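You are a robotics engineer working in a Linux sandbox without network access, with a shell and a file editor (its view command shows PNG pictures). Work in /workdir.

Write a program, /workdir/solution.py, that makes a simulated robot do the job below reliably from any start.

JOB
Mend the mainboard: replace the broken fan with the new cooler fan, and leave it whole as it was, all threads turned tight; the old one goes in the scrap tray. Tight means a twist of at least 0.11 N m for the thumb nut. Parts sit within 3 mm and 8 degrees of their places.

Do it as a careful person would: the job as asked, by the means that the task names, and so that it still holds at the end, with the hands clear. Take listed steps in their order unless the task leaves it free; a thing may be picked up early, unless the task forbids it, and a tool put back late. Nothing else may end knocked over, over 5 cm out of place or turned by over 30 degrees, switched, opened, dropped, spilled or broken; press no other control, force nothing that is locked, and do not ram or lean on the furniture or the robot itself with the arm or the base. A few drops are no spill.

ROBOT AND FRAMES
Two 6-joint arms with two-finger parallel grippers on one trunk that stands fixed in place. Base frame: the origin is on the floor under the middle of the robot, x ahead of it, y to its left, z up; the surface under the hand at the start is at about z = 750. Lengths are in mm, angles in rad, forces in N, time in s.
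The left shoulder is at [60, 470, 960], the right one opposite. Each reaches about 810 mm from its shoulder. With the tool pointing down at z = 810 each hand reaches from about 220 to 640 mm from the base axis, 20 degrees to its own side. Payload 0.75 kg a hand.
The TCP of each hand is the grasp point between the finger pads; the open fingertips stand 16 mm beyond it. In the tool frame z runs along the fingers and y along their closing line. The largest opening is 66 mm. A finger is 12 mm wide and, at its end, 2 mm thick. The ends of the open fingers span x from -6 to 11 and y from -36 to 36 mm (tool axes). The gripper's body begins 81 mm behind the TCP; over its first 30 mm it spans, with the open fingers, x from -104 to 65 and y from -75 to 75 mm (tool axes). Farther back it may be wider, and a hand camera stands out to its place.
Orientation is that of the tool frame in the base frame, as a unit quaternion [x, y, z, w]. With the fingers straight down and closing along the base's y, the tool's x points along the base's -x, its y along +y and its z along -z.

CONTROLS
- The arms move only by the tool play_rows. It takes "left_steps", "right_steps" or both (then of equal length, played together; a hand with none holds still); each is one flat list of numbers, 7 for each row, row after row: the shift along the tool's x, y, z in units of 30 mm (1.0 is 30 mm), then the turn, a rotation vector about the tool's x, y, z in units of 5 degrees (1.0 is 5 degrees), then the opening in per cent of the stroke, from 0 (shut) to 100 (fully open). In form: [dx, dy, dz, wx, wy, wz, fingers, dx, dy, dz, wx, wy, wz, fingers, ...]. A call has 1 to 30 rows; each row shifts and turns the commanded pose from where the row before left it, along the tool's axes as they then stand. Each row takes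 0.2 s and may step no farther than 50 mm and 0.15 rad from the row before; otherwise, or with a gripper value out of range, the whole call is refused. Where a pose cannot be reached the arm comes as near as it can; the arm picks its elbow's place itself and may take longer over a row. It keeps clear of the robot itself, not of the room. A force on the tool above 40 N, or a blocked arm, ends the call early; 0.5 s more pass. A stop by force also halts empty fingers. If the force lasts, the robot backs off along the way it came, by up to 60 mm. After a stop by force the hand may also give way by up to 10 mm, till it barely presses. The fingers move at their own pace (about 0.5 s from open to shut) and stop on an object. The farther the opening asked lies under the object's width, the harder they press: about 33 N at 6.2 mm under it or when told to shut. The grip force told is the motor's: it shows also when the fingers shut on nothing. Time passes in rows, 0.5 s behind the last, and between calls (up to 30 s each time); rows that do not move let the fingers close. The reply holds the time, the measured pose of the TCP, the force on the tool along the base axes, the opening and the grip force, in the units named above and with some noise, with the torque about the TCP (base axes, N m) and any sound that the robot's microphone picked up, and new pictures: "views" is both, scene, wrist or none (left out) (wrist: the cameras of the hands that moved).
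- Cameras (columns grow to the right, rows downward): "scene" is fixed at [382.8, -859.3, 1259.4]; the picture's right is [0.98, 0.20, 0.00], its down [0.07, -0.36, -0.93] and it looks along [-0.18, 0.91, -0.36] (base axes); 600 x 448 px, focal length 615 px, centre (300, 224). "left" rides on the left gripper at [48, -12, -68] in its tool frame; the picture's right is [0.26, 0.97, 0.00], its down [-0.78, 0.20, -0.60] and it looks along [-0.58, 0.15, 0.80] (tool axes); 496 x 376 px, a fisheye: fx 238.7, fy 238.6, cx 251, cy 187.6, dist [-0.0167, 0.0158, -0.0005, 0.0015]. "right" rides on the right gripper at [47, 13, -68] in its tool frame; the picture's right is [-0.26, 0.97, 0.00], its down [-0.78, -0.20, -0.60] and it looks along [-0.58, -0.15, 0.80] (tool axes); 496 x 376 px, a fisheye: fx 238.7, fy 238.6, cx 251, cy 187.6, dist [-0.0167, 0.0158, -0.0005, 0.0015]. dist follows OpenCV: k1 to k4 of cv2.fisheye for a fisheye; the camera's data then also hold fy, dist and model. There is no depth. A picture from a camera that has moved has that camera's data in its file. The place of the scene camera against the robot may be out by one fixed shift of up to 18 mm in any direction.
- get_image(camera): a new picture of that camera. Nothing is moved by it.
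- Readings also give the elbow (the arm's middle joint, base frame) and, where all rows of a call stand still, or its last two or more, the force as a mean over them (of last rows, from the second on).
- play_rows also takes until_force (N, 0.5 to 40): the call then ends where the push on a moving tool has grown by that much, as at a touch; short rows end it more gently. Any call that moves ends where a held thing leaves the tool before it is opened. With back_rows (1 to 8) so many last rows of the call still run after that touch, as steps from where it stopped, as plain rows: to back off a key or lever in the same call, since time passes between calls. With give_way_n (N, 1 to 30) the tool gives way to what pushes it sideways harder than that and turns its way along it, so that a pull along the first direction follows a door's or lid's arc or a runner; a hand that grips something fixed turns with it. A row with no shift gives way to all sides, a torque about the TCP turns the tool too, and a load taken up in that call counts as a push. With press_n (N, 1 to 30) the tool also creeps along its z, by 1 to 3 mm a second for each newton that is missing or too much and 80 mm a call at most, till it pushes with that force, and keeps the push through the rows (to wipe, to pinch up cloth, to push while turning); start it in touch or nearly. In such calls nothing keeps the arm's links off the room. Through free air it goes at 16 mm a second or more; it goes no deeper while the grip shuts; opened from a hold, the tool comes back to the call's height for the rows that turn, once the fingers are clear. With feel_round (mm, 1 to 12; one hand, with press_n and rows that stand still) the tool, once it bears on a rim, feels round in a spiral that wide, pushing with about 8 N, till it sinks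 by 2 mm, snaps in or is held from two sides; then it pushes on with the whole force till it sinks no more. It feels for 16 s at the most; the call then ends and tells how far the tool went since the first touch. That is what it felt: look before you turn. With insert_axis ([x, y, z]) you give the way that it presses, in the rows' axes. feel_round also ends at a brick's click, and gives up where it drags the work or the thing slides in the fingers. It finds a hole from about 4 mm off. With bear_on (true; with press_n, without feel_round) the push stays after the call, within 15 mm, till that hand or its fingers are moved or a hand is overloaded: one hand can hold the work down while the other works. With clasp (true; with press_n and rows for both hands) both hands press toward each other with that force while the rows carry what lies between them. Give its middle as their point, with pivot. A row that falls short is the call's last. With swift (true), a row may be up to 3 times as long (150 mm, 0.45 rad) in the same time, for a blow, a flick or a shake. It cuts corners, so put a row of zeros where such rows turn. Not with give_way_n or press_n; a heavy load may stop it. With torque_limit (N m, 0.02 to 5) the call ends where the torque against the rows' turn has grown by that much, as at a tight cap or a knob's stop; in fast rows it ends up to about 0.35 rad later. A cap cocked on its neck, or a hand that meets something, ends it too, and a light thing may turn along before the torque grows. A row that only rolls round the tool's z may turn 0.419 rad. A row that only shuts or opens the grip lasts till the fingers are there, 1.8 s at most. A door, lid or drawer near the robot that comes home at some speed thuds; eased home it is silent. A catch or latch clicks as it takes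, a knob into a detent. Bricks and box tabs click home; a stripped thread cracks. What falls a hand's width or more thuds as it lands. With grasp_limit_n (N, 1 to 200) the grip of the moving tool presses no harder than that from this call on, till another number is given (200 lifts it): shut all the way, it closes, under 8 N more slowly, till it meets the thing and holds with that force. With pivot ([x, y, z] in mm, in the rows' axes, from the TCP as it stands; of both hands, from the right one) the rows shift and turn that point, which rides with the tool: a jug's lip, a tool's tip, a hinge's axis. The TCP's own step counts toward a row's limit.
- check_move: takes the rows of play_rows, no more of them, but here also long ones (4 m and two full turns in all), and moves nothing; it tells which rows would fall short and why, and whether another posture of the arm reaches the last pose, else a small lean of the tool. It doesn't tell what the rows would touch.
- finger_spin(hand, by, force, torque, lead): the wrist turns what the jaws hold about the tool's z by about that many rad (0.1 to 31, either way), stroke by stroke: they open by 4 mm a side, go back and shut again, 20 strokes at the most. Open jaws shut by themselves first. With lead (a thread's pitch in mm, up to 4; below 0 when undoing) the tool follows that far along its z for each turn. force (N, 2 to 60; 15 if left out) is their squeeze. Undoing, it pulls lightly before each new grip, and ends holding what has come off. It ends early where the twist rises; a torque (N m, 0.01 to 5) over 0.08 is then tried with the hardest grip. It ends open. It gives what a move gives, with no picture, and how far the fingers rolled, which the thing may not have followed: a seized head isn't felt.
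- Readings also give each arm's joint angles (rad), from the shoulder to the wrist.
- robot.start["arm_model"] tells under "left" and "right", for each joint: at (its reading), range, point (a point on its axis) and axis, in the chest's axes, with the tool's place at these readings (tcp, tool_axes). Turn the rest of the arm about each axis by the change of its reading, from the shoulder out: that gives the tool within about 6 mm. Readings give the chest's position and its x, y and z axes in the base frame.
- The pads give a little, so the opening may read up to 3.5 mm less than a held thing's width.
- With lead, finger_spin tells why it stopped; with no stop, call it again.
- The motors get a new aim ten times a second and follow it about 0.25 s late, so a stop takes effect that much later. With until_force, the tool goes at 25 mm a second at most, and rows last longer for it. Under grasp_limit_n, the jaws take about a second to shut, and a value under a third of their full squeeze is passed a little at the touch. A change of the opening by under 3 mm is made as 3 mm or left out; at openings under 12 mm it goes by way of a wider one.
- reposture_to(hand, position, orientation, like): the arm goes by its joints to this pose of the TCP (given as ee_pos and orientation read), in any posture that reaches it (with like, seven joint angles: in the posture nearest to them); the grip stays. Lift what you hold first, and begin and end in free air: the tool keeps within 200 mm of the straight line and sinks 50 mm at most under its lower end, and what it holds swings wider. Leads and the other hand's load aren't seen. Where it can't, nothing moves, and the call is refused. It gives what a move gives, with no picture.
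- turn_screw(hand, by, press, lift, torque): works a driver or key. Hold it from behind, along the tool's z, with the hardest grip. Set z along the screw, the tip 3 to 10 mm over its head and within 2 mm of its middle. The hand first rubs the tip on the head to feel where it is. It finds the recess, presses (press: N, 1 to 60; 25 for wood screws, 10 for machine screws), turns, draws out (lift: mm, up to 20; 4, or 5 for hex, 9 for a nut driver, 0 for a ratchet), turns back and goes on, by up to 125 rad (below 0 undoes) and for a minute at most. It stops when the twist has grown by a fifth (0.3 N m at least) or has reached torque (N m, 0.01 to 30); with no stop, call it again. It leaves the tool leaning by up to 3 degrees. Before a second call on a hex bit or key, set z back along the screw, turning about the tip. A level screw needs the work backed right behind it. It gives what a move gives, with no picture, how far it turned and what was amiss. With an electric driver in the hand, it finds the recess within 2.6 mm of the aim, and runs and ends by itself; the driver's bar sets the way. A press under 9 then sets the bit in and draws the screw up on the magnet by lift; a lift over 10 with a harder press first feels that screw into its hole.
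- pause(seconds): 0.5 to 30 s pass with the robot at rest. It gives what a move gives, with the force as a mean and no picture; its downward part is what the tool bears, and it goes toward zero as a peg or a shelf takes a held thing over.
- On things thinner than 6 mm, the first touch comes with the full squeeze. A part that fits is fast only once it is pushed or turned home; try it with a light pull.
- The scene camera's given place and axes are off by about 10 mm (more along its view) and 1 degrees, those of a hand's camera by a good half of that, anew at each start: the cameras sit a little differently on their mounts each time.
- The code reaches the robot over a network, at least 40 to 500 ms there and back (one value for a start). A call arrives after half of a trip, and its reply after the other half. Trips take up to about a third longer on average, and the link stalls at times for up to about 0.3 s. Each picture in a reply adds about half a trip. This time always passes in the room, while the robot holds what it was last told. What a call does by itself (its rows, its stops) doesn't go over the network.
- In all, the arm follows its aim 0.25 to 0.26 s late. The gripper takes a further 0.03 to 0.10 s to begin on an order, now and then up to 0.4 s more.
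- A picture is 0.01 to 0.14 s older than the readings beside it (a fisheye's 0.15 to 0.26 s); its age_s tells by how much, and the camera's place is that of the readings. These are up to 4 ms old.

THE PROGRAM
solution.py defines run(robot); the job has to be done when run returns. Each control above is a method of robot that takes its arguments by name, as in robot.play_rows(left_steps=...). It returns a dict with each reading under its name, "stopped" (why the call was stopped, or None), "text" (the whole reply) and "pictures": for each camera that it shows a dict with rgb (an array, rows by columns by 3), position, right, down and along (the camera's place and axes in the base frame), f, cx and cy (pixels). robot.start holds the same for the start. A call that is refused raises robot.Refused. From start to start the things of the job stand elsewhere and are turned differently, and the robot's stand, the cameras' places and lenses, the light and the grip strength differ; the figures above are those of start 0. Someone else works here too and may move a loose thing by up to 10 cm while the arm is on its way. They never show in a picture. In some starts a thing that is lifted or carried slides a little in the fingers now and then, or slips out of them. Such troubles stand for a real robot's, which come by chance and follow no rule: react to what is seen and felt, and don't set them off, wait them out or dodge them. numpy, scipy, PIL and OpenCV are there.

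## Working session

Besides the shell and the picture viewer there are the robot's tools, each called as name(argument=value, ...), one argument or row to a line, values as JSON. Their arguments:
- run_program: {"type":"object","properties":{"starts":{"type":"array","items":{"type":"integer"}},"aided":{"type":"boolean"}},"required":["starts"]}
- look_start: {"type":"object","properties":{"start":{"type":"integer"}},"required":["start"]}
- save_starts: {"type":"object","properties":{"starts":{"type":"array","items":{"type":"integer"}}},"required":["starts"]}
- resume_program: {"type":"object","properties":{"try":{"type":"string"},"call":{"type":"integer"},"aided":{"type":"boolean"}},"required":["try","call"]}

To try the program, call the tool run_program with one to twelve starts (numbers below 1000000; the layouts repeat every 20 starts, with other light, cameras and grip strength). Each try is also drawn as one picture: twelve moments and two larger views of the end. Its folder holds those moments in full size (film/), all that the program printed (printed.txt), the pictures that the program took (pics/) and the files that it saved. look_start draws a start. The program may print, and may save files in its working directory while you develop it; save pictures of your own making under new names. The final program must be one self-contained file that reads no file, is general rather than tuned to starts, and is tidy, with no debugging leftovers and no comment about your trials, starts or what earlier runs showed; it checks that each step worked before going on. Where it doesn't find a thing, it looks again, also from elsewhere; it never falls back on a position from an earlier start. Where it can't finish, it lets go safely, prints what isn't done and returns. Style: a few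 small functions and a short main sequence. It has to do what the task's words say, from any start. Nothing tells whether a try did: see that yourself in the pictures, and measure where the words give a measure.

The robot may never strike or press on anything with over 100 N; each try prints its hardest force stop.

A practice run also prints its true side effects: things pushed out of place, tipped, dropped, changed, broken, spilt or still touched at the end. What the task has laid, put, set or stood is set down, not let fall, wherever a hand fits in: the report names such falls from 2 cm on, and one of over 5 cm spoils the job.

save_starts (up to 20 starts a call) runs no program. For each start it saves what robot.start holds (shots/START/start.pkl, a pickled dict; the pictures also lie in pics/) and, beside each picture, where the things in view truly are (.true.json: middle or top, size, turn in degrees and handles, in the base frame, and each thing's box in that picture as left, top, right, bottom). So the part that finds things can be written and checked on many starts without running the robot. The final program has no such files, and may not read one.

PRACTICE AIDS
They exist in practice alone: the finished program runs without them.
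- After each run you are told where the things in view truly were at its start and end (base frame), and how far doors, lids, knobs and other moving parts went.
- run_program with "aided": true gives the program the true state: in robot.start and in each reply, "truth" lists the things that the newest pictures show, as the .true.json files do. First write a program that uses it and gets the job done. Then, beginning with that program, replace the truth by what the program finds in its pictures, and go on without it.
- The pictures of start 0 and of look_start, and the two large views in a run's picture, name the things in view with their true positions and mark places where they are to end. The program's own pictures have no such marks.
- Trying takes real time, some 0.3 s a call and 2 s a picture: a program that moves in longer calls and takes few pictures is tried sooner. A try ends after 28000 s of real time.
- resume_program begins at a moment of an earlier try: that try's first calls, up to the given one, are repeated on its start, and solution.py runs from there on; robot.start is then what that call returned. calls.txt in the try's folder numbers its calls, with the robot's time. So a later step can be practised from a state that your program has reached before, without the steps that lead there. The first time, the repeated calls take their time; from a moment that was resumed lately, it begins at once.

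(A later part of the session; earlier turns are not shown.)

```bash
cd /workdir; cat src/c_vision.py src/d_arm.py
```

```text
# ---------------------------------------------------------------- seeing

class View:
    """A picture of a hand's camera, with the hand's pose at the time."""

    def __init__(self, picture, tool, mount, width):
        self.lens, self.image = picture, picture["rgb"].astype("f4")
        self.tool, self.camera, self.width = tool, tool @ mount, width
        self.to_camera = inv(self.camera)
        rows, columns = np.indices(self.image.shape[:2])
        dark_rim = np.hypot(columns - picture["cx"], rows - picture["cy"]) > 240
        self.whole = (~dark_rim).astype("u1")
        self.clear = self.without([apply(tool, finger) for finger in fingers(width)], self.whole, 3)

    def pixels(self, points):
        return project(self.lens, apply(self.to_camera, points))

    def without(self, bodies, clear=None, margin=2):
        """Mask of the picture less what these convex bodies hide."""
        clear = (self.clear if clear is None else clear).copy()
        for body in bodies:
            hull = cv2.convexHull(self.pixels(body).round().astype("i4"))
            cv2.fillConvexPoly(clear, hull, 0)
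            cv2.polylines(clear, [hull], True, 0, 2 * margin + 1)
        return clear

    def plan(self, centre, half, z, grain, hidden=()):
        """The plane at height z as seen from above: its points, colours and where it shows."""
        steps = np.arange(-half, half + grain / 2, grain)
        points = np.stack(np.meshgrid(centre[0] + steps, centre[1] + steps, [z], indexing="ij"), -1)[:, :, 0]
        uv = self.pixels(points)
        return points, sample(self.image, uv), sample(self.without(hidden), uv) > 0

    def edges(self, T, shape, reach, clear):
        """Outline points of a shape at T, and the picture's edges next to them."""
        eye = apply(inv(T), self.camera[:3, 3])
        front = ((eye[:2] - shape[:, :2]) * shape[:, 2:4]).sum(1) > 0
        P = np.c_[shape[:, :2], np.where(front, shape[:, 4], shape[:, 5])]
        shape, P = shape[~np.isnan(P[:, 2])], P[~np.isnan(P[:, 2])]
        uv = self.pixels(apply(T, P))
        along = self.pixels(apply(T, P + shape[:, [3, 2, 2]] * (-.1, .1, 0))) - uv
        along /= norm(along, axis=1, keepdims=True)
        across = along[:, ::-1] * (-1, 1)
        s = np.arange(-reach - 3, reach + 3.1, .5)
        line = uv[:, None] + s[:, None] * across[:, None]
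        colours = sum(sample(self.image, line + k * along[:, None]) for k in (-1, 0, 1)) / 3
        slope = -2 * gaussian_filter1d(colours, 1.4, axis=1, order=1)
        lines = shape[:, 9] > 0
        slope[lines] = -6 * gaussian_filter1d(colours[lines], 2, axis=1, order=2)
        tint = shape[:, None, 6:9]
        e = np.where(tint.any(2), (slope * tint).sum(2), norm(slope, axis=2))
        peak = (e > np.roll(e, 1, 1)) & (e >= np.roll(e, -1, 1)) & (abs(s) <= reach)
        score = peak * e * np.exp(-.5 * (s / reach) ** 2)
        i, j = np.arange(len(P)), score.argmax(1)
        a, b, c = e[i, j - 1], e[i, j], e[i, j + 1]
        shift = s[j] + .25 * (a - c) / np.minimum(a - 2 * b + c, -1e-6)
        shown = sample(clear, uv[:, None])[:, 0] > 0
        found = shown & (score[i, j] > 2.5)
        return P[found], (uv + shift[:, None] * across)[found], across[found], shown.sum()

    def fit(self, guess, shape, spread, reaches, clear):
        """Pose at which the shape's outline lies on the picture's edges, and the share of it that does."""
        x, firmness = np.zeros(6), np.diag(1 / np.square(spread))
        nudges = np.array([.05] * 3 + [5e-4] * 3)
        for reach in reaches:
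            P, uv, across, shown = self.edges(guess @ pose(x[:3], x[3:]), shape, reach, clear)

            def miss(x):
                return ((self.pixels(apply(guess @ pose(x[:3], x[3:]), P)) - uv) * across).sum(1)

            start, first = x, miss(x)
            J = np.stack([miss(x + d) - first for d in np.diag(nudges)], 1) / nudges
            for width in np.geomspace(reach / 1.5, reach / 5, 6):
                r = first + J @ (x - start)
                w = 1 / (1 + (r / width) ** 2) ** 2 / (reach / 3) ** 2
                x = x - np.linalg.solve(J.T @ (w[:, None] * J) + firmness, J.T @ (w * r) + firmness @ x)
        return guess @ pose(x[:3], x[3:]), (abs(miss(x)) < .7).sum() / max(shown, len(shape) / 5)


def project(lens, P):
    """Where points of a fisheye camera's frame show in its picture."""
    r = np.hypot(P[..., 0], P[..., 1]) + 1e-9
    angle = np.arctan2(r, P[..., 2])
    scale = angle * np.polyval([*lens["dist"][::-1], 1], angle ** 2) / r
    return P[..., :2] * scale[..., None] * (lens["f"], lens["fy"]) + (lens["cx"], lens["cy"])


def finger_misfit(views):
    """A function of the camera's mount: by how many pixels it misses the fingers, which are dark in all views."""
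    grey = np.max([view.image for view in views], (0, 3))
    grey = cv2.resize(grey, None, fx=3, fy=3, interpolation=cv2.INTER_CUBIC)
    dark = grey < .9 * np.percentile(grey[300:900, 300:1200], [10, 70]).mean()
    outside = (distance_transform_edt(~dark) - distance_transform_edt(dark) + dark - .5) / 3
    outline = np.vstack(fingers(views[-1].width, FINGER_OUTLINE))

    def misfit(mount):
        uv = project(views[-1].lens, apply(inv(mount), outline))
        return map_coordinates(outside, 3 * uv.T[::-1] + 1, order=1, mode="nearest")
    return misfit


def sample(image, uv):
    return cv2.remap(image, uv[..., 0].astype("f4"), uv[..., 1].astype("f4"), cv2.INTER_LINEAR)


def largest_patch(points, mask):
    """Middle, side lengths and turn of the rectangle round the largest patch of a mask."""
    mask = cv2.morphologyEx(mask.astype("u1"), cv2.MORPH_CLOSE, np.ones((9, 9)))
    count, labels, stats, _ = cv2.connectedComponentsWithStats(mask)
    if count < 2:
        return (0, 0), (0, 0), 0
    middle, sides, degrees = cv2.minAreaRect(points[labels == 1 + stats[1:, 4].argmax()][:, :2].astype("f4"))
    return middle, sides, np.radians((degrees + 45) % 90 - 45)


def fit_board(view, guess, hidden=(), tries=5):
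    """The board's pose near a guess, or None."""
    heat_sink, stack = block(31, 1, 18, 47.6), block(28, 8, 47, 118)
    for attempt in range(tries):
        T = guess @ pose(*DICE.normal(size=(2, 3)) * [[4, 4, 10], [.07, .07, .04]]) if attempt else guess
        for reaches in ((14, 10, 7, 5, 3), (3, 2, 1.5)):
            clear = view.without([apply(T, heat_sink), apply(T, stack), *hidden])
            T, share = view.fit(T, BOARD, [15, 15, 15, .1, .1, .1], reaches, clear)
        if share > .7:
            log('  board', share, attempt, show(inv(guess) @ T))
            return T
    return None


def search_board(view):
    """The board's pose from the largest green patch of the picture, or None."""
    points, colours, shown = view.plan(view.tool[:2, 3], 400, TABLE + 17, 2)
    red, green, blue = np.moveaxis(colours, 2, 0)
    middle, sides, yaw = largest_patch(points, shown & (green > 1.25 * red + 5) & (green > 1.1 * blue))
    for quarter in (0, 1, -1, 2) if min(sides) > 100 else ():
        board = fit_board(view, upright(*middle, TABLE, yaw + quarter * np.pi / 2), tries=40)
        if board is not None:
            return board
    return None


def search_tray(view, near, hidden=()):
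    """The tray's pose, where its square takes in the most yellow and the least else, or None."""
    points, colours, shown = view.plan(near, 300, TABLE + 18, 3, hidden)
    red, green, blue = np.moveaxis(colours, 2, 0)
    yellow = (blue < .45 * red) & (green > .65 * red) & (green < 1.05 * red) & (red > 50)
    votes = (shown * (2 * yellow - 1)).astype("f4")
    yaws, spots = np.radians(np.arange(-45, 45, 5)), np.arange(-96, 97, 3)
    squares = [(spots[:, None] + 1j * spots) * np.exp(-1j * yaw) for yaw in yaws]
    squares = [(np.maximum(abs(s.real), abs(s.imag)) < TRAY[0]).astype("f4") for s in squares]
    scores = np.array([cv2.filter2D(votes, -1, square / square.sum()) for square in squares])
    k, i, j = np.unravel_index(scores.argmax(), scores.shape)
    log('  tray', scores.max(), points[i, j], np.degrees(yaws[k]))
    return upright(*points[i, j, :2], TABLE, yaws[k]) if scores.max() > .3 else None


def has_colour(view, part, T):
    """Whether the top of a part at T shows in the part's colour."""
    ring = apply(T, disc(0, 0, part.hue_radius, 0, part.height)[:, [0, 1, 5]])
    colour = np.median(sample(view.image, view.pixels(ring)[None]), 1, keepdims=True)
    hue, saturation, _ = cv2.cvtColor(colour, cv2.COLOR_RGB2HSV)[0, 0]
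    log('    hue', part.name, hue, saturation)
    if part.hues is None:
        return saturation < .3
    return saturation > .15 and (hue - part.hues[0]) % 360 < part.hues[1] - part.hues[0]


def fit_part(view, part, guess, spread, tries=1):
    """A part's pose near a guess, or None."""
    best, best_share = None, .5
    for attempt in range(tries):
        T = guess @ pose(*np.reshape(DICE.normal(size=6) * spread, (2, 3))) if attempt else guess
        T, share = view.fit(T, part.shape, spread, (6, 4, 3, 2, 1.5), view.whole)
        if share > best_share:
            best, best_share = T, share
        if share > .7:
            break
    log('  fit', part.name, share, best_share, attempt, None if best is None else show(inv(guess) @ best))
    return best if best is not None and has_colour(view, part, best) else None


def likely_places(view, part, near, reach):
    """Poses of a part lying about as high as `near` at which its outline matches the picture, the best first."""
    points, colours, shown = view.plan(near[:2, 3], reach + 35, near[2, 3] + part.height, 1)
    slope = (cv2.Sobel(colours, -1, 0, 1) + 1j * cv2.Sobel(colours, -1, 1, 0)) / 8
    field = shown * (slope ** 2).sum(2) / ((abs(slope) ** 2).sum(2) + 40)
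    yaws = yaw_of(near) + np.radians([0] if part.round else np.arange(-45, 45, 5))
    scores = []
    for yaw in yaws:
        spot, normal = (part.shape[:, :4].copy().view(complex) * np.exp(1j * yaw)).T
        stencil = np.zeros((71, 71), complex)
        np.add.at(stencil, (35 + spot.real.round().astype(int), 35 + spot.imag.round().astype(int)), normal ** 2)
        scores.append(sum(cv2.filter2D(f(field).astype("f4"), -1, f(stencil).astype("f4")) for f in (np.real, np.imag)))
    score, turn = np.max(scores, 0) / len(part.shape), np.argmax(scores, 0)
    peaks = np.argwhere((score == cv2.dilate(score, np.ones((15, 15)))) & (score > .3))
    log('  peaks', np.sort(score[tuple(peaks.T)])[::-1][:3])
    return [upright(*points[i, j, :2], near[2, 3], yaws[turn[i, j]])
            for i, j in sorted(peaks, key=lambda peak: -score[tuple(peak)])[:20]]


def bare_spots(view, wish, radius):
    """Points of the bench with this much bare wood round them; roomy ones near the wished one first."""
    points, colours, shown = view.plan(wish, 280, TABLE, 2)
    red, green, blue = np.moveaxis(cv2.blur(colours, (3, 3)) + 1, 2, 0)
    warmth = red / blue - 1
    wood = shown & (warmth > .1) & (warmth < 1.4) & (green < 1.02 * red) & (green > .62 * red)
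    if wood.any():
        wood &= (red > .6 * np.median(red[wood])) & (warmth > .35 * np.median(warmth[wood]))
    room = 2 * cv2.distanceTransform(np.pad(wood, 1).astype("u1"), cv2.DIST_L2, 5)[1:-1:4, 1:-1:4]
    spots, room = points[::4, ::4][room > radius, :2], room[room > radius]
    return spots[np.argsort(norm(spots - wish, axis=1) - 5 * np.minimum(room, radius + 14))]

# ---------------------------------------------------------------- the arms

JOINTS = [0, 1, 3, 4, 5, 6]
STROKE = 66.0
CLEAR = TABLE + 155  # height of the TCP on its way
BENT = .5  # least reading of the elbow; straighter than that the arm is hard to steer
FRICTION = np.array([2.0, 11.0, 8.0, 3.5, 5.0, 2.5]) / 1000  # how far a joint trails its aim, rad


class Arm:
    """One arm. Its poses are true ones: readings set right by the joint offsets that calibrate() finds."""

    def __init__(self, robot, side):
        self.robot, self.side = robot, side
        model, chest = robot.start["arm_model"][side], np.array(robot.start["chest position"])
        self.zero, self.range, points, axes = (np.array(model[k])[JOINTS] for k in ("at", "range", "point", "axis"))
        self.points, self.axes = points + chest, axes / norm(axes, axis=1, keepdims=True)
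        self.rest = pose(chest + model["tcp"], turn_of(np.array(model["tool_axes"]).T))
        self.handed = np.sign(self.axes[5] @ self.rest[:3, 2])
        self.points[5], self.axes[5] = self.rest[:3, 3], self.handed * self.rest[:3, 2]
        self.offsets = np.zeros(6)
        self.read(robot.start)
        lens = robot.start["pictures"][side]
        self.mount = inv(self.tool) @ pose(lens["position"], turn_of(np.c_[lens["right"], lens["down"], lens["along"]]))
        self.aim, self.sag, self.way, self.opening = self.q.copy(), np.zeros(6), np.zeros(6), STROKE
        self.load, self.held = None, None  # the part in the fingers, and its pose in the tool frame

    def chain(self, q):
        """Tool pose at these joint angles, and its Jacobian."""
        T, lines = np.eye(4), []
        for point, axis, angle in zip(self.points, self.axes, q - self.zero):
            lines.append((apply(T, point), T[:3, :3] @ axis))
            step = pose(turn=axis * angle)
            step[:3, 3] = point - step[:3, :3] @ point
            T = T @ step
        T, (points, axes) = T @ self.rest, np.swapaxes(lines, 0, 1)
        return T, np.c_[np.cross(axes, T[:3, 3] - points), axes].T

    def solve(self, goal, q):
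        """Joint angles near q that give this pose, or None."""
        for _ in range(30):
            T, J = self.chain(q)
            error = np.r_[goal[:3, 3] - T[:3, 3], turn_of(goal @ inv(T))]
            if norm(error[:3]) < .01 and norm(error[3:]) < 1e-4:
                return q
            step = np.linalg.solve(J, error)
            q = q + step * min(1, .4 / abs(step).max())
        return None

    def joints_for(self, goal):
        """Readings at which the tool is at this pose, or None if it is out of reach."""
        heading = np.arctan2(*(goal[:2, 3] - self.points[0, :2])[::-1]) * self.axes[0, 2]
        q = np.array([heading, .3, 1.5, 0, 1.3, 0])
        q[5] = self.handed * yaw_of(inv(self.chain(q)[0]) @ goal)
        q = self.solve(goal, q)
        if q is None:
            return None
        q = (q - self.offsets + np.pi) % (2 * np.pi) - np.pi
        within = (q > self.range[:, 0] + .12).all() and (q < self.range[:, 1] - .12).all()
        return q if within and q[2] > BENT else None

    def read(self, reply):
        """Take over a reply. The joint angles read coarsely, so the tool's pose refines them."""
        q = np.array(reply[self.side + "_joint angles"])[JOINTS]
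        T, J = self.chain(q)
        told = pose(reply[self.side + "_ee_pos"], Rotation.from_quat(reply[self.side + "_orientation"]).as_rotvec())
        weights = np.array([8, 8, 8, 1600, 1600, 1600])
        error = weights * np.r_[told[:3, 3] - T[:3, 3], turn_of(told @ inv(T))]
        J = weights[:, None] * J
        self.q = q + np.linalg.solve(J.T @ J + 1800 ** 2 * np.eye(6), J.T @ error)
        self.width, self.reply = reply[self.side + "_gripper_width"], reply
        return reply

    @property
    def tool(self):
        return self.chain(self.q + self.offsets)[0]

    def play(self, aims, openings=None, **options):
        """Lead the joints through these aims, a row or more for each."""
        path, rows = [self.aim], []
        for aim, self.opening in zip(aims, openings or [self.opening] * len(aims)):
            step = inv(self.chain(path[-1])[0]) @ self.chain(aim)[0]
            limit = .14 if (aim != path[-1])[:5].any() else .41
            count = int(max(norm(step[:3, 3]) / 45, norm(turn_of(step)) / limit, abs(aim - path[-1]).max() / .41)) + 1
            for q in np.linspace(path[-1], aim, count + 1)[1:]:
                step = inv(self.chain(path[-1])[0]) @ self.chain(q)[0]
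                rows.append([*step[:3, 3] / 30, *np.degrees(turn_of(step)) / 5, 100 * self.opening / STROKE])
                path.append(q)
        for first in range(0, len(rows), 30):
            steps = {self.side + "_steps": np.round(rows[first:first + 30], 6).ravel().tolist()}
            self.read(self.robot.play_rows(**steps, **options))
            self.aim = path[min(first + 30, len(rows))]
            if self.reply["stopped"]:
                self.aim, self.way = self.q.copy(), np.zeros(6)
                raise Mishap(self.reply["stopped"])
        if self.load and not self.grips(self.load):
            raise Mishap(f"the {self.load.name} has slipped")

    def grips(self, part):
        return abs(self.width + 1 - 2 * part.half) < 3

    def move(self, goal, pace=30.0, touching=False):
        """Go to a pose in a straight line, `pace` mm a row, leading each joint by its sag and friction."""
        end, start, before = self.joints_for(goal), self.tool, self.q
        if end is None:
            raise Mishap(f"the {self.side} hand cannot reach {goal[:3, 3].round()}")
        swing = abs(end - self.q)
        turning = swing[[0, 3, 5]].sum() + swing[[1, 2, 4]].max()
        count = int(max(norm(goal[:3, 3] - start[:3, 3]) / pace, turning / .1)) + 1
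        aims, last = [], self.q
        for share in np.arange(1, count + 1) / count:
            q = self.q + share * (end - self.q) + self.offsets
            T = self.chain(q)[0]
            T[:3, 3] = start[:3, 3] + share * (goal[:3, 3] - start[:3, 3])
            straight = self.solve(T, q)
            q = (q if straight is None else straight) - self.offsets
            moving = abs(q - last) > 4e-4
            self.way, last = np.where(moving, np.sign(q - last), self.way), np.where(moving, q, last)
            aims.append(q + self.sag + FRICTION * self.way)
        self.play(aims + aims[-1:])
        if not touching:
            slid = (self.q - before) * self.way > .002
            self.sag += .7 * slid * (self.aim - self.q - FRICTION * self.way - self.sag)

    def settle(self, goal, within=1.0, pace=30.0):
        """Go to a pose and make up for what the soft joints leave."""
        self.move(goal, pace)
        end = self.joints_for(goal)
        for count in range(12):
            T, J = self.chain(self.q + self.offsets)
            if norm(T[:3, 3] - goal[:3, 3]) < within and norm(turn_of(inv(T) @ goal)) < within / 50:
                break
            if norm(self.reply[self.side + "_contact_force"]) > 25:
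                raise Mishap(f"something is in the {self.side} hand's way")
            error = end - self.q
            error *= abs(error) * np.maximum(norm(J[:3], axis=0), 60) > .5 * within
            way = np.where(error != 0, np.sign(error), self.way)
            self.play([self.aim + .7 * error + .6 * FRICTION * (way - self.way)] * 2)
            self.way = way
        log('  settled', count, (self.tool - goal)[:3, 3])

    def touch_down(self, start, most):
        """Sink from this pose in small steps till the hand bears on something."""
        least = np.inf
        for depth in np.arange(1.5, most + 1, 1.5):
            self.move(raised(start, -depth), touching=True)
            force, lag = self.reply[self.side + "_contact_force"][2], self.tool[2, 3] - start[2, 3] + depth
            log('  sink', depth, lag, force)
            least = min(least, force)
            if force > least + (5 if lag > 2 else 12):
                return

    def travel(self, goal):
        """Go to a pose, over the top of the stack if it is more than a step aside."""
        if apart(self.tool, goal) > 15 or norm(turn_of(inv(self.tool) @ goal)) > .4:
            for T in (self.tool, goal):
                if T[2, 3] < CLEAR - 8:
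                    self.move(raised(T, CLEAR - T[2, 3]))
        self.move(goal)

    def reaches(self, goal):
        """Whether the hand can come down to this pose and a little round it."""
        out = goal[:2, 3] - self.points[0, :2]
        far = pose((*8 * out / norm(out), 0)) @ goal
        return all(self.joints_for(T) is not None for T in (far, raised(far, CLEAR - goal[2, 3])))

    def eased(self, roll=None):
        """The aim that leaves no pull on the joints, so that they stay put; with the wrist turned to `roll`."""
        aim = self.aim - FRICTION * self.way
        self.way = np.zeros(6)
        return aim if roll is None else np.r_[aim[:5], roll]

    def jaws(self, opening):
        aim = self.eased()
        self.play([aim, aim], [self.opening, opening])

    def let_go(self, opening):
        """Stop pressing and open the fingers."""
        self.load, self.way = None, np.zeros(6)
        self.play([self.q + self.sag] * 3, [self.opening, self.opening, opening])

    def look(self):
        self.play([self.eased()], views="wrist")
        return View(self.reply["pictures"][self.side], self.tool, self.mount, self.width)

    def calibrate(self, sights, board, nominal):
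        """Joint offsets, camera mount and board pose from sights (readings, view, board as seen in it)."""
        def unpack(x):
            return x[:6], pose(x[6:9]) @ nominal @ pose(turn=x[9:12]), upright(*board[:2, 3], TABLE, yaw_of(board)) @ upright(*x[12:])

        def misfit(x):
            offsets, mount, place = unpack(x)
            errors = [inv(place) @ self.chain(q + offsets)[0] @ mount @ view.to_camera @ seen for q, view, seen in sights]
            errors = [np.r_[E[:3, 3], 150 * turn_of(E)] / .3 for E in errors]
            return np.hstack([*errors, weight * off_fingers(mount), x / spread])

        off_fingers, weight = finger_misfit([view for _, view, _ in sights]), 1.5 * (len(sights) > 4)
        spread = np.array([.001, .01, .01, .08, .02, .05, 7, 3, 7, .01, .01, .01, 99, 99, 1, 1])
        best = least_squares(misfit, np.zeros(16), x_scale=spread, loss="soft_l1", f_scale=2)
        self.offsets, self.mount, board = unpack(best.x)
        log('  calibration', np.degrees(self.offsets), best.x[6:9], np.median(abs(best.fun[:-58])), best.fun[:-58].std(), best.fun[-58:-16].std())
        return board
```

```bash
cd /workdir; cat src/e_calibrate.py src/f_bench.py
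```

```text
# ---------------------------------------------------------------- getting to know the arms

HOME = {"left": hand_down((230, 290, 1010), -.4), "right": hand_down((330, -500, 1000))}
SIGHTS = ((0, 0, 0), (0, .4, 0), (0, 0, 1.2), (0, 0, 2.4), (-1, .35, .3), (1, .35, -.3), (0, 0, -2.4), (0, 0, -1.2))


def headroom(T):
    """Whether the hand keeps clear of the lamp and the shelf at the far left of the bench."""
    return (apply(T, [(0, 0, -80), (-150, 0, -110)]) @ (1, .5, 0)).max() < 500


def look_at(arm, target, distance, swing=0.0, lean=0.0, roll=0.0):
    """A view of the target from a pose within reach, or None."""
    heading = np.arctan2(*(target[:2] - arm.points[0, :2])[::-1])
    for more in np.arange(0, 1.01, .1):
        T = upright(*target, heading) @ pose(turn=(0, -more, 0)) @ hand_down((0, 0, 0), swing, lean * (1 - .6 * more))
        T = T @ pose(turn=(0, 0, roll)) @ pose(-arm.mount[:3, 3] - (distance + 230 * more) * np.array([-.25, 0, .97]))
        if T[2, 3] > CLEAR + 5 and headroom(T) and arm.joints_for(T) is not None:
            arm.travel(T)
            return arm.look()
    return None


def find_board(arm):
    """Look for the board from several places."""
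    for x, y in ((340, -200), (430, -300), (290, -150), (380, -130), (320, -400)):
        arm.travel(hand_down((x, y, 1010), lean=-.25))
        view = arm.look()
        board = search_board(view)
        if board is not None:
            return view, board
    raise Trouble("the mainboard is not to be seen")


def calibrate(arm, board, sights):
    """Look at the board from all round to learn the arm's errors. Returns the board's pose."""
    nominal = arm.mount
    for sight in SIGHTS:
        if sights:
            board = arm.calibrate(sights, board, nominal)
        view = look_at(arm, apply(board, (0, 0, 20)), 225, *sight)
        if view is not None:
            seen = fit_board(view, board, tries=20)
            seen = search_board(view) if seen is None else seen
            if seen is not None:
                sights.append((arm.q, view, seen))
    if len(sights) < 5:
        raise Trouble(f"the {arm.side} hand's camera cannot make out the mainboard")
    return arm.calibrate(sights, board, nominal)


def align(arms, boards):
    """Find the offsets of the shoulders at which both arms have the board at one place. Returns that place."""
    def turned(angles):
        return [upright(*arm.points[0], angle) @ pose(-arm.points[0]) @ board
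                for arm, board, angle in zip(arms, boards, angles)]

    def misfit(angles):
        A, B = turned(angles)
        return np.r_[(A - B)[:2, 3], 100 * yaw_of(inv(A) @ B)]

    angles = least_squares(misfit, [0, 0]).x
    log('aligned', np.degrees(angles), misfit(angles), show(turned(angles)[0]))
    for arm, angle in zip(arms, angles):
        arm.offsets[0] += angle * arm.axes[0, 2]
    return turned(angles)[0]


# ---------------------------------------------------------------- the bench

MIDDLE = np.array([300.0, 0.0])  # both hands reach the bench about here
ROUND_ABOUT = np.array([(0, 0), (70, 110), (70, -110), (-50, 150), (-50, -150), (160, 0), (60, 280), (60, -280)])


class Bench:
    """The two arms and what they know of the things."""

    def __init__(self, robot):
        self.left, self.right = Arm(robot, "left"), Arm(robot, "right")
        self.board = self.tray = None
        self.old_fan = Part("broken fan", 25, 15, (0, 0, 47.6), (5, 45))
        self.new_fan = Part("cooler fan", 25, 15, (0, 0, 47.6), (95, 175), seated=False)
        self.covers = [Part("air duct", 25, 14, (0, 0, 62.6), (195, 255), 24),
                       Part("dust filter", 25, 9, (0, 0, 76.6)), Part("grille", 25, 8, (0, 0, 85.6))]
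        self.covers += [Part("spacer", 6.5, 10, (*stud, 93.6), (30, 75), 4.6) for stud in STUDS]
        self.covers += [Part("thumb nut", 9, 12, (*stud, 103.6), (-25, 16)) for stud in STUDS]

    def use(self, arm):
        """Get the other arm out of this one's way."""
        other = self.left if arm is self.right else self.right
        if apart(other.tool, HOME[other.side]) > 60:
            other.travel(HOME[other.side])
        return arm

    def nearer_arm(self, point):
        return self.use(self.left if point[1] > 0 else self.right)

    def get_ready(self):
        """Find the board, and calibrate both arms on it."""
        view, seen = find_board(self.use(self.right))
        board = calibrate(self.right, seen, [(self.right.q, view, seen)])
        self.board = align((self.right, self.left), (board, calibrate(self.use(self.left), board, [])))
        self.new_fan.place = upright(*MIDDLE + (100, 40), self.board[2, 3], yaw_of(self.board))

    def lying(self, but=None):
        return [part for part in (self.old_fan, self.new_fan, *self.covers)
                if part is not but and part.found and not part.seated]

    def see_board(self, arm, view):
        """Take the board's pose from a view."""
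        hidden = [apply(view.tool @ arm.held, arm.load.body)] if arm.load else []
        seen = fit_board(view, self.board, hidden)
        if seen is None:
            raise Mishap("the mainboard is not where it was")
        self.board = seen

    def see_part(self, view, part, reach):
        """Look for a part lying within reach of its last place, and note where it is."""
        for guess in likely_places(view, part, part.place, reach):
            if all(apart(guess, other.place) > other.half for other in self.lying(part)):
                seen = fit_part(view, part, guess, [3, 3, .7 if part.round else 2, .01, .01, 1e-4 if part.round else .05])
                if seen is not None:
                    part.place, part.found = levelled(seen), True
                    log('seen', part.name, show(part.place))
                    return True
        part.found = False
        return False

    def views_round(self, place, distance):
        for shift in ROUND_ABOUT:
            target = np.r_[place[:2, 3] + shift, TABLE]
            view = look_at(self.nearer_arm(target), target, distance)
            if view is not None:
                yield view, target[:2]

    def find_part(self, part):
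        """Make sure that a part's place is known, looking further and further round its last one."""
        if not (part.seated or part.found):
            if not any(self.see_part(view, part, 260) for view, _ in self.views_round(part.place, 240)):
                raise Trouble(f"the {part.name} is not to be seen")

    def find_tray(self):
        if self.tray is None:
            trays = (search_tray(*sight) for sight in self.views_round(upright(*MIDDLE + (60, 180), 0), 320))
            self.tray = next((tray for tray in trays if tray is not None), None)
        if self.tray is None:
            raise Trouble("the scrap tray is not to be seen")

    def room(self, part, place, grip):
        """How far the open hand stays from the other things when it grips a part at this place."""
        hand = apply(place @ grip, np.vstack([*fingers(part.opening), GRIPPER]))
        boxes = [(self.board @ pose((x, y, 0)), size) for x, y, *size in BOARD_BOXES]
        boxes += [(other.place, (other.half, other.half, other.height)) for other in self.lying(part)]
        if self.tray is not None and apart(self.tray, place) > 50:
            boxes.append((self.tray, TRAY))
        return min((np.c_[abs(P[:, :2]), P[:, 2]] - size).max(1).min()
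                   for P, size in ((apply(inv(T), hand), size) for T, size in boxes))

    def works(self, arm, part, place, grip):
        return self.room(part, place, grip) > 2 and arm.reaches(place @ grip)

    def grips(self, arm, part, place):
        """The grips with which this arm can take a part there, the plainest and roomiest first."""
        choice = [(min(self.room(part, place, part.grip(yaw, lean)), 7) - 8 * abs(lean) - abs(yaw) / 2, yaw, lean)
                  for yaw in np.radians([0, 90, -90, 180]) for lean in (0, .2, -.2, .4, -.4, .6, -.6)]
        grips = (part.grip(yaw, lean) for _, yaw, lean in sorted(choice, reverse=True))
        return (grip for grip in grips if self.works(arm, part, place, grip))

    def free_places(self, arm, part, wish):
        """Bare places for a part near a wished one, turned like the board."""
        for shift in ROUND_ABOUT[:3]:
            view = look_at(self.use(arm), np.r_[wish + shift, TABLE], 320)
            for spot in [] if view is None else bare_spots(view, wish, part.half + 14):
                place = upright(*spot, self.board[2, 3], yaw_of(self.board))
                if spot[0] > 240 and all(apart(place, other.place) > other.half + part.half + 24 for other in self.lying()):
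                    yield place
```

```bash
cd /workdir; cat src/g_handling.py src/h_job.py; cat dev/dbg.py
```

```text
# ---------------------------------------------------------------- taking and setting down

def see_load(arm, view, depth=2.0):
    """Measure how the part sits in the fingers; its depth in them is known to within `depth`."""
    part = arm.load
    spread = [3, 3, depth, .01, .04, 1e-4] if part.round else [3, 3, depth, .02, .1, .03]
    seen = fit_part(view, part, view.tool @ arm.held, spread, tries=30)
    if seen is None:
        raise Mishap(f"the {part.name} does not sit well in the fingers")
    arm.held = inv(view.tool) @ seen


def shut_on(arm, part, place, deeper=1.5):
    """Shut the fingers on a part that stands at this place, after a last soft step down."""
    if deeper:
        arm.move(raised(arm.tool, -deeper), touching=True)
    held = inv(arm.tool) @ place
    arm.jaws(0)
    log('shut', part.name, arm.width, arm.reply[arm.side + '_grip_force'], 'call', CALLS[0])
    if not arm.grips(part):
        raise Mishap(f"the fingers missed the {part.name}")
    arm.load, arm.held = part, pose((0, -held[1, 3], 0)) @ held


def take_from_bench(bench, arm, part, grip):
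    bench.use(arm).opening = part.opening
    for height, leeway in ((CLEAR - (part.place @ grip)[2, 3], 22), (35, 10)):
        before = part.place
        arm.travel(raised(before @ grip, height))
        if not bench.see_part(arm.look(), part, 120) or apart(before, part.place) > leeway:
            raise Mishap(f"the {part.name} is not where it was")
    arm.settle(part.place @ grip, 1, 10)
    shut_on(arm, part, part.place)
    arm.move(raised(arm.tool, 35), 10)
    see_load(arm, arm.look())


def over_seat(bench, arm, part):
    """Bring the hand over a part's seat and measure the board from there."""
    arm.travel(raised(bench.board @ part.seat @ part.grip(), CLEAR - TABLE - TIP - 3 - part.seat[2, 3]))
    view = arm.look()
    if arm.load:
        see_load(arm, view)
    bench.see_board(arm, view)
    return view


def take_from_stack(bench, arm, part, refuge):
    """Draw a part off its studs; `refuge` is where it is to be set down."""
    bench.use(arm).opening = part.opening
    over_seat(bench, arm, part)
    if part.threaded:
        place = unscrew(bench, arm, part)
    else:
        place = bench.board @ part.seat
        arm.settle(place @ part.grip(), .8, 10)
    shut_on(arm, part, place, 1.5 * part.round)
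    part.seated, part.place = False, refuge
    arm.move(arm.tool @ arm.held @ pose((0, 0, bench.board[2, 3] + STUD_TOP + 10 - place[2, 3])) @ inv(arm.held), 4)
    view = arm.look()
    see_load(arm, view)
    bench.see_board(arm, view)


def set_down(bench, arm, place):
    """Lower the held part till it stands at this place, let go and see that it is there."""
    part = arm.load
    arm.travel(raised(place @ inv(arm.held), 35))
    see_load(arm, arm.look())
    arm.settle(raised(place @ inv(arm.held), 9), 2, 10)
    arm.touch_down(arm.tool, 20)
    standing = levelled(arm.tool @ arm.held)
    log('down', part.name, show(inv(place) @ standing), arm.reply[arm.side + '_contact_force'])
    if standing[2, 3] > place[2, 3] + 6:
        raise Mishap(f"something lies under the {part.name}")
    part.place = standing
    arm.let_go(part.opening)
    arm.move(raised(arm.tool, 38), 10)
    if not bench.see_part(arm.look(), part, 10):
        raise Mishap(f"the {part.name} is not where it was set down")


def shift(bench, part, wish, suits):
    """Move a part to a bare place near `wish` that suits, with whichever hand can."""
    for arm in (bench.right, bench.left):
        if part.seated:
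            grips = [part.grip()] * (arm is bench.right)
        else:
            grips = list(bench.grips(arm, part, part.place))
        for place in bench.free_places(arm, part, wish) if grips else ():
            grip = next((grip for grip in grips if bench.works(arm, part, place, grip)), None)
            if grip is not None and suits(place):
                log('shift', part.name, arm.side, show(place), show(grip))
                if part.seated:
                    take_from_stack(bench, arm, part, place)
                else:
                    take_from_bench(bench, arm, part, grip)
                return set_down(bench, arm, place)
    raise Trouble(f"there is no way to move the {part.name} to a free place")


# ---------------------------------------------------------------- studs and threads

ROLL = 2.75  # half a stroke of the wrist, rad
RISE = 4.6  # how high a nut stands over its seat when it has left the thread
TWIST = .11  # N m that count as tight


def off_seat(bench, arm):
    """Where the held part's foot is, from the middle of its seat."""
    return (inv(bench.board @ arm.load.seat) @ arm.tool @ arm.held)[:3, 3]


def on_studs(bench, arm, height, aside=(0, 0)):
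    """The tool's pose that puts the held part in line with its seat, this high over it."""
    return bench.board @ arm.load.seat @ pose((*aside, height)) @ inv(arm.held)


def line_up(bench, arm, height, depth=2.0):
    """Hold the part in line with its studs, by a new look at both."""
    arm.settle(on_studs(bench, arm, height + 1.5), 1.5, 6)
    view = arm.look()
    see_load(arm, view, depth)
    bench.see_board(arm, view)
    arm.settle(on_studs(bench, arm, height), .7, 6)


def slide_on(bench, arm, part):
    """Lower the held part over its studs onto its seat, steering it past every catch."""
    height = STUD_TOP - part.seat[2, 3]
    for attempt in range(8):
        line_up(bench, arm, height + 2)
        height, aside, caught = off_seat(bench, arm)[2], np.zeros(2), 0
        while caught < 8:
            before, dither = height, .4 * DICE.normal(size=2) * (caught > 0)
            arm.move(on_studs(bench, arm, max(height - 3, -2), aside + dither), touching=True)
            *error, height = off_seat(bench, arm)
            log('  slide', caught, show(inv(bench.board @ part.seat) @ arm.tool @ arm.held), arm.reply[arm.side + '_contact_force'], aside)
            if height < 1.2 + attempt / 2:
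                return
            aside = np.clip(aside - .6 * np.array(error), -1.5, 1.5)
            caught = caught + 1 if height > before - 1 else 0
    raise Mishap(f"the {part.name} does not go onto its studs")


def start_nut(bench, arm, nut):
    """Set the held nut into the lead of its thread. A touch beside the bore tells how deep it sits in the fingers."""
    top = STUD_TOP - nut.seat[2, 3]
    beside = on_studs(bench, arm, top + 3, (0, 3.5))
    arm.settle(beside, 1, 6)
    arm.touch_down(beside, 12)
    log('  touch', top - off_seat(bench, arm)[2], arm.reply[arm.side + '_contact_force'])
    arm.held = arm.held @ pose((0, 0, top - off_seat(bench, arm)[2]))
    for attempt in range(12):
        line_up(bench, arm, top + 1.5, .1)
        aside = .2 * np.sqrt(attempt) * np.array([np.cos(2.4 * attempt), np.sin(2.4 * attempt)])
        arm.touch_down(on_studs(bench, arm, top + .5, aside), 8)
        log('  peck', off_seat(bench, arm), arm.reply[arm.side + '_contact_force'])
        if off_seat(bench, arm)[2] < top - 1.7:
            return
    raise Mishap("the thumb nut does not go onto its stud")


def round_nut(bench, arm, nut, roll, shift=(0, 0, 4)):
    """Turn the wrist to `roll` and set the open fingers round a nut on its stud. Returns its height over its seat.

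    With the usual shift of the hand, the nut is deep in the fingers and on the wrist's axis."""
    arm.play([arm.eased(roll)], [nut.opening])
    view = arm.look()
    bench.see_board(arm, view)
    seat = bench.board @ nut.seat
    seen = fit_part(view, nut, raised(seat, RISE / 2), [.3, .3, 3, .005, .005, 1e-4], tries=8)
    if seen is None:
        raise Mishap("the thumb nut is not on its stud")
    height = (inv(seat) @ seen)[2, 3]
    goal = raised(seat, np.clip(height, 0, RISE)) @ nut.grip() @ pose((PAD, 0, 0))
    arm.settle(goal @ pose(turn=(0, 0, yaw_of(inv(goal) @ arm.tool))) @ pose(shift), 1, 10)
    log('nut at', height)
    return height


def unscrew(bench, arm, nut):
    """Turn a nut off its thread, and leave the open fingers round it. Returns its place."""
    spare = 3  # strokes to go on with once it is seen to be nearly off
    for _ in range(16):
        spare -= round_nut(bench, arm, nut, ROLL) > RISE - 1.3
        aim = arm.eased()
        arm.play([aim, aim, np.r_[aim[:5], -ROLL]], [nut.opening, 0, 0])
        arm.jaws(nut.opening)
        if not spare:
            round_nut(bench, arm, nut, 0.0, (-PAD, 0, 0))
            place = raised(bench.board @ nut.seat, RISE)
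            return place @ pose(turn=(0, 0, -yaw_of(inv(place @ nut.grip()) @ arm.tool)))
    raise Trouble("a thumb nut does not come off")


def tighten(bench, arm, nut):
    """Turn a nut down its thread till it takes the full twist, or as much of it as the pads pass on.

    The twist is the best mean of three readings, less what the wrist shows while the nut runs free."""
    twists, slips = [], 0
    for _ in range(16):
        height = round_nut(bench, arm, nut, -ROLL)
        arm.jaws(0)
        width, slipping, tight = arm.width, False, False
        while arm.aim[5] < ROLL - .05 and not slipping and not tight:
            step = 2 * ROLL if height > 2.5 else .12 if sum(twists[-2:]) > .16 else .4
            arm.play([arm.eased(min(arm.aim[5] + step, ROLL))] * 3)
            twists.append(arm.reply[arm.side + "_ft_torque"][2])
            log('  twist', arm.q[5], twists[-1], 9 * (arm.aim - arm.q)[5], arm.width)
            slipping = arm.width < width - .35
            slips += slipping
            twist = np.convolve(twists, np.ones(3) / 3).max() - min(np.median(twists), .05)
            tight = height < 2.5 and twist > TWIST + (.07 if slips < 3 else .02)
        arm.let_go(nut.opening)
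        if tight:
            log('tight', twist, slips)
            return
    raise Trouble("a thumb nut does not get tight")




# ---------------------------------------------------------------- the job

def parking(bench):
    return apply(bench.board, (-10, -160, 0))[:2]


def lay_aside(bench, part):
    """Take a part off the stack and lay it on the bench."""
    bench.find_part(part)
    if part.seated:
        shift(bench, part, parking(bench), lambda place: True)


def scrap(bench, part):
    """Put a part in the scrap tray, handing it over on the bench if need be."""
    def grip_for_tray(place):
        goal = upright(*bench.tray[:2, 3], bench.board[2, 3] + TRAY_FLOOR, yaw_of(place))
        grips = bench.grips(arm, part, place)
        return next((grip for grip in grips if bench.works(arm, part, goal, grip)), None)

    arm = bench.left
    bench.find_tray()
    bench.find_part(part)
    if not part.seated and apart(part.place, bench.tray) < 45:
        return
    if part.seated or grip_for_tray(part.place) is None:
        shift(bench, part, MIDDLE, lambda place: grip_for_tray(place) is not None)
    take_from_bench(bench, arm, part, grip_for_tray(part.place))
    floor = bench.board[2, 3] + TRAY_FLOOR
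    arm.travel(upright(*bench.tray[:2, 3], CLEAR - TIP, yaw_of(part.place)) @ inv(arm.held))
    view = arm.look()
    bench.tray = search_tray(view, bench.tray[:2, 3], [apply(view.tool @ arm.held, part.body)])
    if bench.tray is None:
        raise Mishap("the scrap tray is not where it was")
    set_down(bench, arm, upright(*bench.tray[:2, 3], floor, yaw_of(part.place)))


def put_on(bench, part):
    """Put a part on its seat, handing it over on the bench if need be."""
    def handy(place):
        return bench.works(arm, part, place, part.grip())

    arm = bench.right
    bench.find_part(part)
    if not part.seated:
        if not handy(part.place):
            shift(bench, part, MIDDLE if part.place[1, 3] > -100 else parking(bench), handy)
        take_from_bench(bench, arm, part, part.grip())
        over_seat(bench, arm, part)
        if part.threaded:
            start_nut(bench, arm, part)
        else:
            slide_on(bench, arm, part)
        part.seated = True
        arm.let_go(part.opening)
    if part.threaded:
        tighten(bench, arm, part)
    check_seat(bench, arm, part)


def check_seat(bench, arm, part):
    arm.move(raised(arm.tool, CLEAR - arm.tool[2, 3]), 10)
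    view = over_seat(bench, arm, part)
    seat = bench.board @ part.seat
    seen = fit_part(view, part, seat, [.5, .5, 3, .005, .005, 1e-4] if part.round else [.5, .5, 3, .05, .05, .02], 8)
    log('seat', part.name, None if seen is None else show(inv(seat) @ seen))
    if seen is None or apart(seen, seat) > 2.5 or seen[2, 3] > seat[2, 3] + 3:
        raise Trouble(f"the {part.name} does not sit on its seat")


def recover(bench):
    """After a mishap: empty the hands, take them up, and make sure of the board."""
    for arm in (bench.left, bench.right):
        part = arm.load
        if part and not arm.grips(part):
            arm.load, part.found = None, False
            part.place = upright(*arm.tool[:2, 3], bench.board[2, 3], yaw_of(arm.tool @ arm.held))
            log('dropped', part.name, show(arm.tool))
        if not arm.load:
            arm.let_go(min(max(arm.width + 12, 30), STROKE))
        if arm.tool[2, 3] < CLEAR - 8:
            arm.move(raised(arm.tool, CLEAR - arm.tool[2, 3]), 6)
        if arm.load:
            set_down(bench, arm, part.place)
    seen = find_board(bench.use(bench.right))[1]
    bench.board = upright(*seen[:2, 3], bench.board[2, 3], yaw_of(seen))


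def persist(step, bench, part):
    """Do a step, beginning it again after each mishap."""
    for attempt in range(10):
        try:
            if attempt:
                recover(bench)
            checkpoint(bench, step, part)
            return step(bench, part)
        except Mishap as mishap:
            print(f"Trying again: {mishap}.")
            log('MISHAP', mishap, 'call', CALLS[0])
    raise Trouble(f"too many mishaps with the {part.name}")


def steps_of(bench):
    steps = [(lay_aside, part) for part in bench.covers[::-1]] + [(scrap, bench.old_fan)]
    return steps + [(put_on, part) for part in (bench.new_fan, *bench.covers)]


def leave(bench):
    """Empty the hands and take them out of the way."""
    for attempt in range(3):
        try:
            if attempt or bench.left.load or bench.right.load:
                recover(bench)
            for arm in (bench.left, bench.right):
                bench.use(arm)
            return
        except (Mishap, Trouble) as mishap:
            print(f"While clearing the hands: {mishap}.")


def run(robot):
    bench = Bench(robot)
    steps = steps_of(bench)
    try:
        bench.get_ready()
        bench.find_part(bench.new_fan)
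        while steps:
            persist(steps[0][0], bench, steps[0][1])
            steps.pop(0)
        print("The fan is replaced and both thumb nuts are tight.")
    except (Trouble, Mishap, robot.Refused) as trouble:
        log('TROUBLE', trouble)
        print(f"Stopped: {trouble}. Not done:", ", ".join(f"{step.__name__} {part.name}" for step, part in steps))
    leave(bench)
import pickle, time, os, sys, re
np.set_printoptions(precision=2, suppress=True, linewidth=200)
_LOG = open('log.txt', 'w'); CALLS = [0]; NOW = [0.]; SHOTS = []
def show(T): return np.r_[T[:3, 3], np.degrees(turn_of(T))]
def log(*a):
    print('%4d' % NOW[0], *[round(float(x), 2) if isinstance(x, (float, np.floating)) else x for x in a], file=_LOG, flush=True)
def truth(reply, *names):
    return [(t['name'], t.get('centre', t.get('top')), t.get('yaw'), t.get('tilt')) for t in reply.get('truth', []) if not names or any(n in t['name'] for n in names)]
def words(r):
    return ' | '.join(l for l in r['text'].splitlines() if not l.startswith(('left_', 'right_', 'chest', 't:', 'truth', 'left joints', 'right joints')))[:600]
def checkpoint(bench, step, part):
    log('=====', step.__name__, part.name, 'call', CALLS[0])
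    keep = [(A, A.__dict__.pop('robot'), A.__dict__.pop('reply')) for A in (bench.left, bench.right)]
    plain = lambda o: {k: v for k, v in o.__dict__.items() if k != 'load'}
    parts = [bench.old_fan, bench.new_fan, *bench.covers]
    pickle.dump(dict(left=plain(bench.left), right=plain(bench.right), board=bench.board, tray=bench.tray, parts=[(p.seated, p.place, p.found) for p in parts], step=step.__name__, part=parts.index(part), t=NOW[0]), open('cp%04d.pkl' % CALLS[0], 'wb'))
    for A, r, reply in keep: A.robot, A.reply = r, reply
_read, _look, _run = Arm.read, Arm.look, run
def read(self, reply):
    if reply is not self.robot.start:
        CALLS[0] += 1; NOW[0] = reply['t']
        if re.sub(r"stops so far[^|]*", "", words(reply)).strip(): log('WORDS', words(reply))
    return _read(self, reply)
def look(self):
    v = _look(self)
    fr = sys._getframe(1)
    SHOTS.append(dict(tag=fr.f_code.co_name + '<' + fr.f_back.f_code.co_name, call=CALLS[0], side=self.side, pic={k: x for k, x in v.lens.items() if k != 'rgb'}, tool=v.tool, mount=self.mount, width=self.width, truth=self.reply.get('truth'), load=self.load and self.load.name, held=self.held))
    log('look', SHOTS[-1]['tag'], CALLS[0])
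    return v
Arm.read, Arm.look = read, look
def run(robot):
    try: _run(robot)
    finally: pickle.dump(SHOTS, open('shots.pkl', 'wb'))
def restore(robot):
    import glob, re
    first = robot.start
    best = None
    for path in open('/workdir/dev/resume.txt').read().split():
        d = pickle.load(open(path, 'rb'))
        if abs(d['t'] - first['t']) < 3 and norm((d['right']['aim'] - np.array(first['right_joint angles'])[JOINTS])) < .08: break
    else: raise Exception('no checkpoint')
    n = re.search(r'start(\d+)', path).group(1)
    class Shim:
        start = pickle.load(open(f'/workdir/shots/{n}/start.pkl', 'rb'))
    bench = Bench(Shim)
    CALLS[0] = int(re.search(r'cp(\d+)', path).group(1))
    for A in (bench.left, bench.right):
        A.__dict__.update(d[A.side]); A.robot = robot; _read(A, first)
    bench.board, bench.tray = d['board'], d['tray']
    parts = [bench.old_fan, bench.new_fan, *bench.covers]
    for p, s in zip(parts, d['parts']): p.seated, p.place, p.found = s
    return bench, d['step'], parts[d['part']]
def run(robot):
    try:
        if 'arm_model' in robot.start: _run(robot)
        else:
            bench, name, part = restore(robot)
            todo = steps_of(bench)
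            i = [k for k, (s, p) in enumerate(todo) if s.__name__ == name and p is part][0]
            for step, part in todo[i:i + int(os.environ.get('NSTEPS', open('/workdir/dev/nsteps.txt').read()))]: persist(step, bench, part)
    finally: pickle.dump(SHOTS, open('shots.pkl', 'wb'))
```

```bash
cd /workdir; ls runs | tail -15; grep -h WORDS runs/023_start19/log.txt | cut -c1-420 | head -8; echo; cat runs/0[12]*/log.txt | grep WORDS | sed 's/^ *[0-9]* WORDS//; s/[-0-9.]\+/N/g' | cut -c1-200 | sort | uniq -c | sort -rn | head -20; ls runs/021_start8; cat dev/lib.py dev/ed.py dev/u11.py
```

```text
022_start17
022_start7
022_start8
023_start18
023_start19
023_start20
023_start22
023_start23
023_start24
023_start26
023_start27
023_start28
023_start29
023_start30
023_start31
 889 WORDS right hand out of reach, approached as far as the arm can: row 3 (row 3: the arm would meet the robot's body; short by 6.0 mm and 0.0 rad)
 890 WORDS right hand out of reach, approached as far as the arm can: row 1 (row 1: the arm would meet the robot's body; short by 8.0 mm and 0.0 rad)
 891 WORDS right hand out of reach, approached as far as the arm can: row 1 (row 1: the arm would meet the robot's body; short by 8.0 mm and 0.0 rad)
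 892 WORDS right hand out of reach, approached as far as the arm can: row 1 (row 1: the arm would meet the robot's body; short by 8.0 mm and 0.0 rad)
 893 WORDS right hand out of reach, approached as far as the arm can: row 1 (row 1: the arm would meet the robot's body; short by 9.0 mm and 0.0 rad)
 894 WORDS right hand out of reach, approached as far as the arm can: row 1 (row 1: the arm would meet the robot's body; short by 8.0 mm and 0.0 rad)
 895 WORDS right hand out of reach, approached as far as the arm can: row 1 (row 1: the arm would meet the robot's body; short by 8.0 mm and 0.0 rad)
 896 WORDS right hand out of reach, approached as far as the arm can: row 1 (row 1: the arm would meet the robot's body; short by 8.0 mm and 0.0 rad)

   1040  stops so far: N, the hardest at N N
     22  the left wrist leant on something, up to N N
     18  stopped in row N (right hand): the held thing left the tool; the commanded pose is now the measured one
     16  stops so far: N, the hardest at N N | stopped in row N (right hand): the force on the tool passed its limit at N N (the readings are from after the stop); the commanded pose is now the measured one
     13  right hand out of reach, approached as far as the arm can: row N (row N: the arm would meet the robot's body; short by N mm and N rad)
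     12  the left wrist leant on something, up to N N | hardest press of base, trunk or arm so far: N N | stops so far: N, the hardest at N N
      6  the left wrist leant on something, up to N N | hardest press of base, trunk or arm so far: N N | stops so far: N, the hardest at N N | stopped in row N (left hand): the arm was blocked (hand on somet
      3  stops so far: N, the hardest at N N | stopped in row N (right hand): the held thing left the tool; the commanded pose is now the measured one
      3  stops so far: N, the hardest at N N | stopped in row N (left hand): the force on the tool passed its limit at N N (the readings are from after the stop); the commanded pose is now the measured one
      2  the left wrist leant on something, up to N N | stops so far: N | stopped in row N (left hand): the arm was blocked; the commanded pose is now the measured one
      2  stops so far: N
      1  the left wrist leant on something, up to N N | hardest press of base, trunk or arm so far: N N | stops so far: N, the hardest at N N | stopped in row N (left hand): the force on the tool passed its l
      1  heard: thud | stopped in row N (right hand): the held thing left the tool; the commanded pose is now the measured one
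      1  heard: thud
calls.txt
cp0040.pkl
cp0133.pkl
cp0223.pkl
cp0254.pkl
cp0286.pkl
cp0303.pkl
cp0307.pkl
cp0336.pkl
cp0367.pkl
cp0417.pkl
cp0452.pkl
cp0462.pkl
cp0540.pkl
cp0590.pkl
cp0626.pkl
film
film.png
log.txt
pics
printed.txt
shots.pkl
solution.py
import sys,pickle,glob,os,time
exec(''.join(open(p).read() for p in sorted(glob.glob('/workdir/src/[a-y]_*.py'))))
np.set_printoptions(precision=2,suppress=True,linewidth=200)
def show(T): return np.r_[T[:3, 3], np.degrees(turn_of(T))]
def log(*a): pass
def shots(run): return pickle.load(open(f'/workdir/runs/{run}/shots.pkl','rb'))
def view(s): return View(s['pic'],s['tool'],s['mount'],s['width'])
def crop(v,c,h,k,marks=()):
    M=np.array([[k,0,k*(h-c[0])],[0,k,k*(h-c[1])]],float)
    im=cv2.warpAffine(v.lens['rgb'],M,(2*h*k,2*h*k),flags=cv2.INTER_CUBIC)
    for uv,col in marks:
        for u in uv: cv2.circle(im,tuple(np.round(M@np.r_[u,1]).astype(int).tolist()),1,col,-1)
    return im
def sheet(ims,cols,out='/workdir/v/z.png'):
    ims=list(ims)+[ims[0]*0]*(-len(ims)%cols)
    cv2.imwrite(out,np.vstack([np.hstack(ims[i:i+cols]) for i in range(0,len(ims),cols)])[...,::-1])
def label(im,t): cv2.putText(im,t,(3,14),0,.45,(255,0,255),1);return im
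from PIL import Image
def shots(run):
    ss=pickle.load(open(f'/workdir/runs/{run}/shots.pkl','rb'))
    fs=sorted([f for f in glob.glob(f'/workdir/runs/{run}/pics/*.png') if not os.path.basename(f).startswith('000_')],key=lambda f:int(os.path.basename(f).split('_')[0]))
    if ss and 'rgb' not in ss[0]['pic']:
        if len(fs)!=len(ss): print('count',len(fs),len(ss))
        for s,f in zip(ss[::-1],fs[::-1]): s['file']=f
    return ss
def view(s):
    pic=dict(s['pic'])
    if 'rgb' not in pic: pic['rgb']=np.array(Image.open(s['file']).convert('RGB'))
    return View(pic,s['tool'],s['mount'],s['width'])
def tr(s,name): return [t for t in s['truth'] or [] if t['name']==name]
def sub(p,a,b):
    p='/workdir/src/'+p; s=open(p).read(); assert s.count(a)==1,(p,a,s.count(a)); open(p,'w').write(s.replace(a,b))
def cut(p,a,b,new):
    p='/workdir/src/'+p; s=open(p).read(); i=s.index(a); j=s.index(b,i) if b else len(s); open(p,'w').write(s[:i]+new+s[j:])
exec(open('/workdir/dev/lib.py').read())
import collections
R=collections.defaultdict(list)
P={'thumb nut':Part("thumb nut", 9, 12, (0,0,103.6), (-25, 16)),'spacer':Part("spacer", 6.5, 10, (0,0,93.6), (30, 75), 4.6),'grille':Part("grille", 25, 8, (0, 0, 85.6))}
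class A: pass
for run in sorted(os.path.basename(d) for d in glob.glob('/workdir/runs/023*')):
    for s in shots(run):
        if s['load'] in P and s['tag'] in('over_seat<put_on','set_down<shift'):
            v=view(s);res=[]
            for dz in(0,-6,-6):
                a=A();a.load=P[s['load']];a.held=s['held']@pose((0,0,dz*-1))
                try: see_load(a,v);res.append(a.held)
                except Mishap: res.append(None)
            if res[0] is not None:
                R[s['load']].append([*show(inv(s['held'])@res[0])[:3],*[99 if r is None else norm((r-res[0])[:3,3]) for r in res[1:]]])
for k,x in R.items():
    x=np.array(x);print(k,len(x),x[:,:3].mean(0),x[:,:3].std(0),np.percentile(x[:,3:],[25,50,75,90,97]))
```

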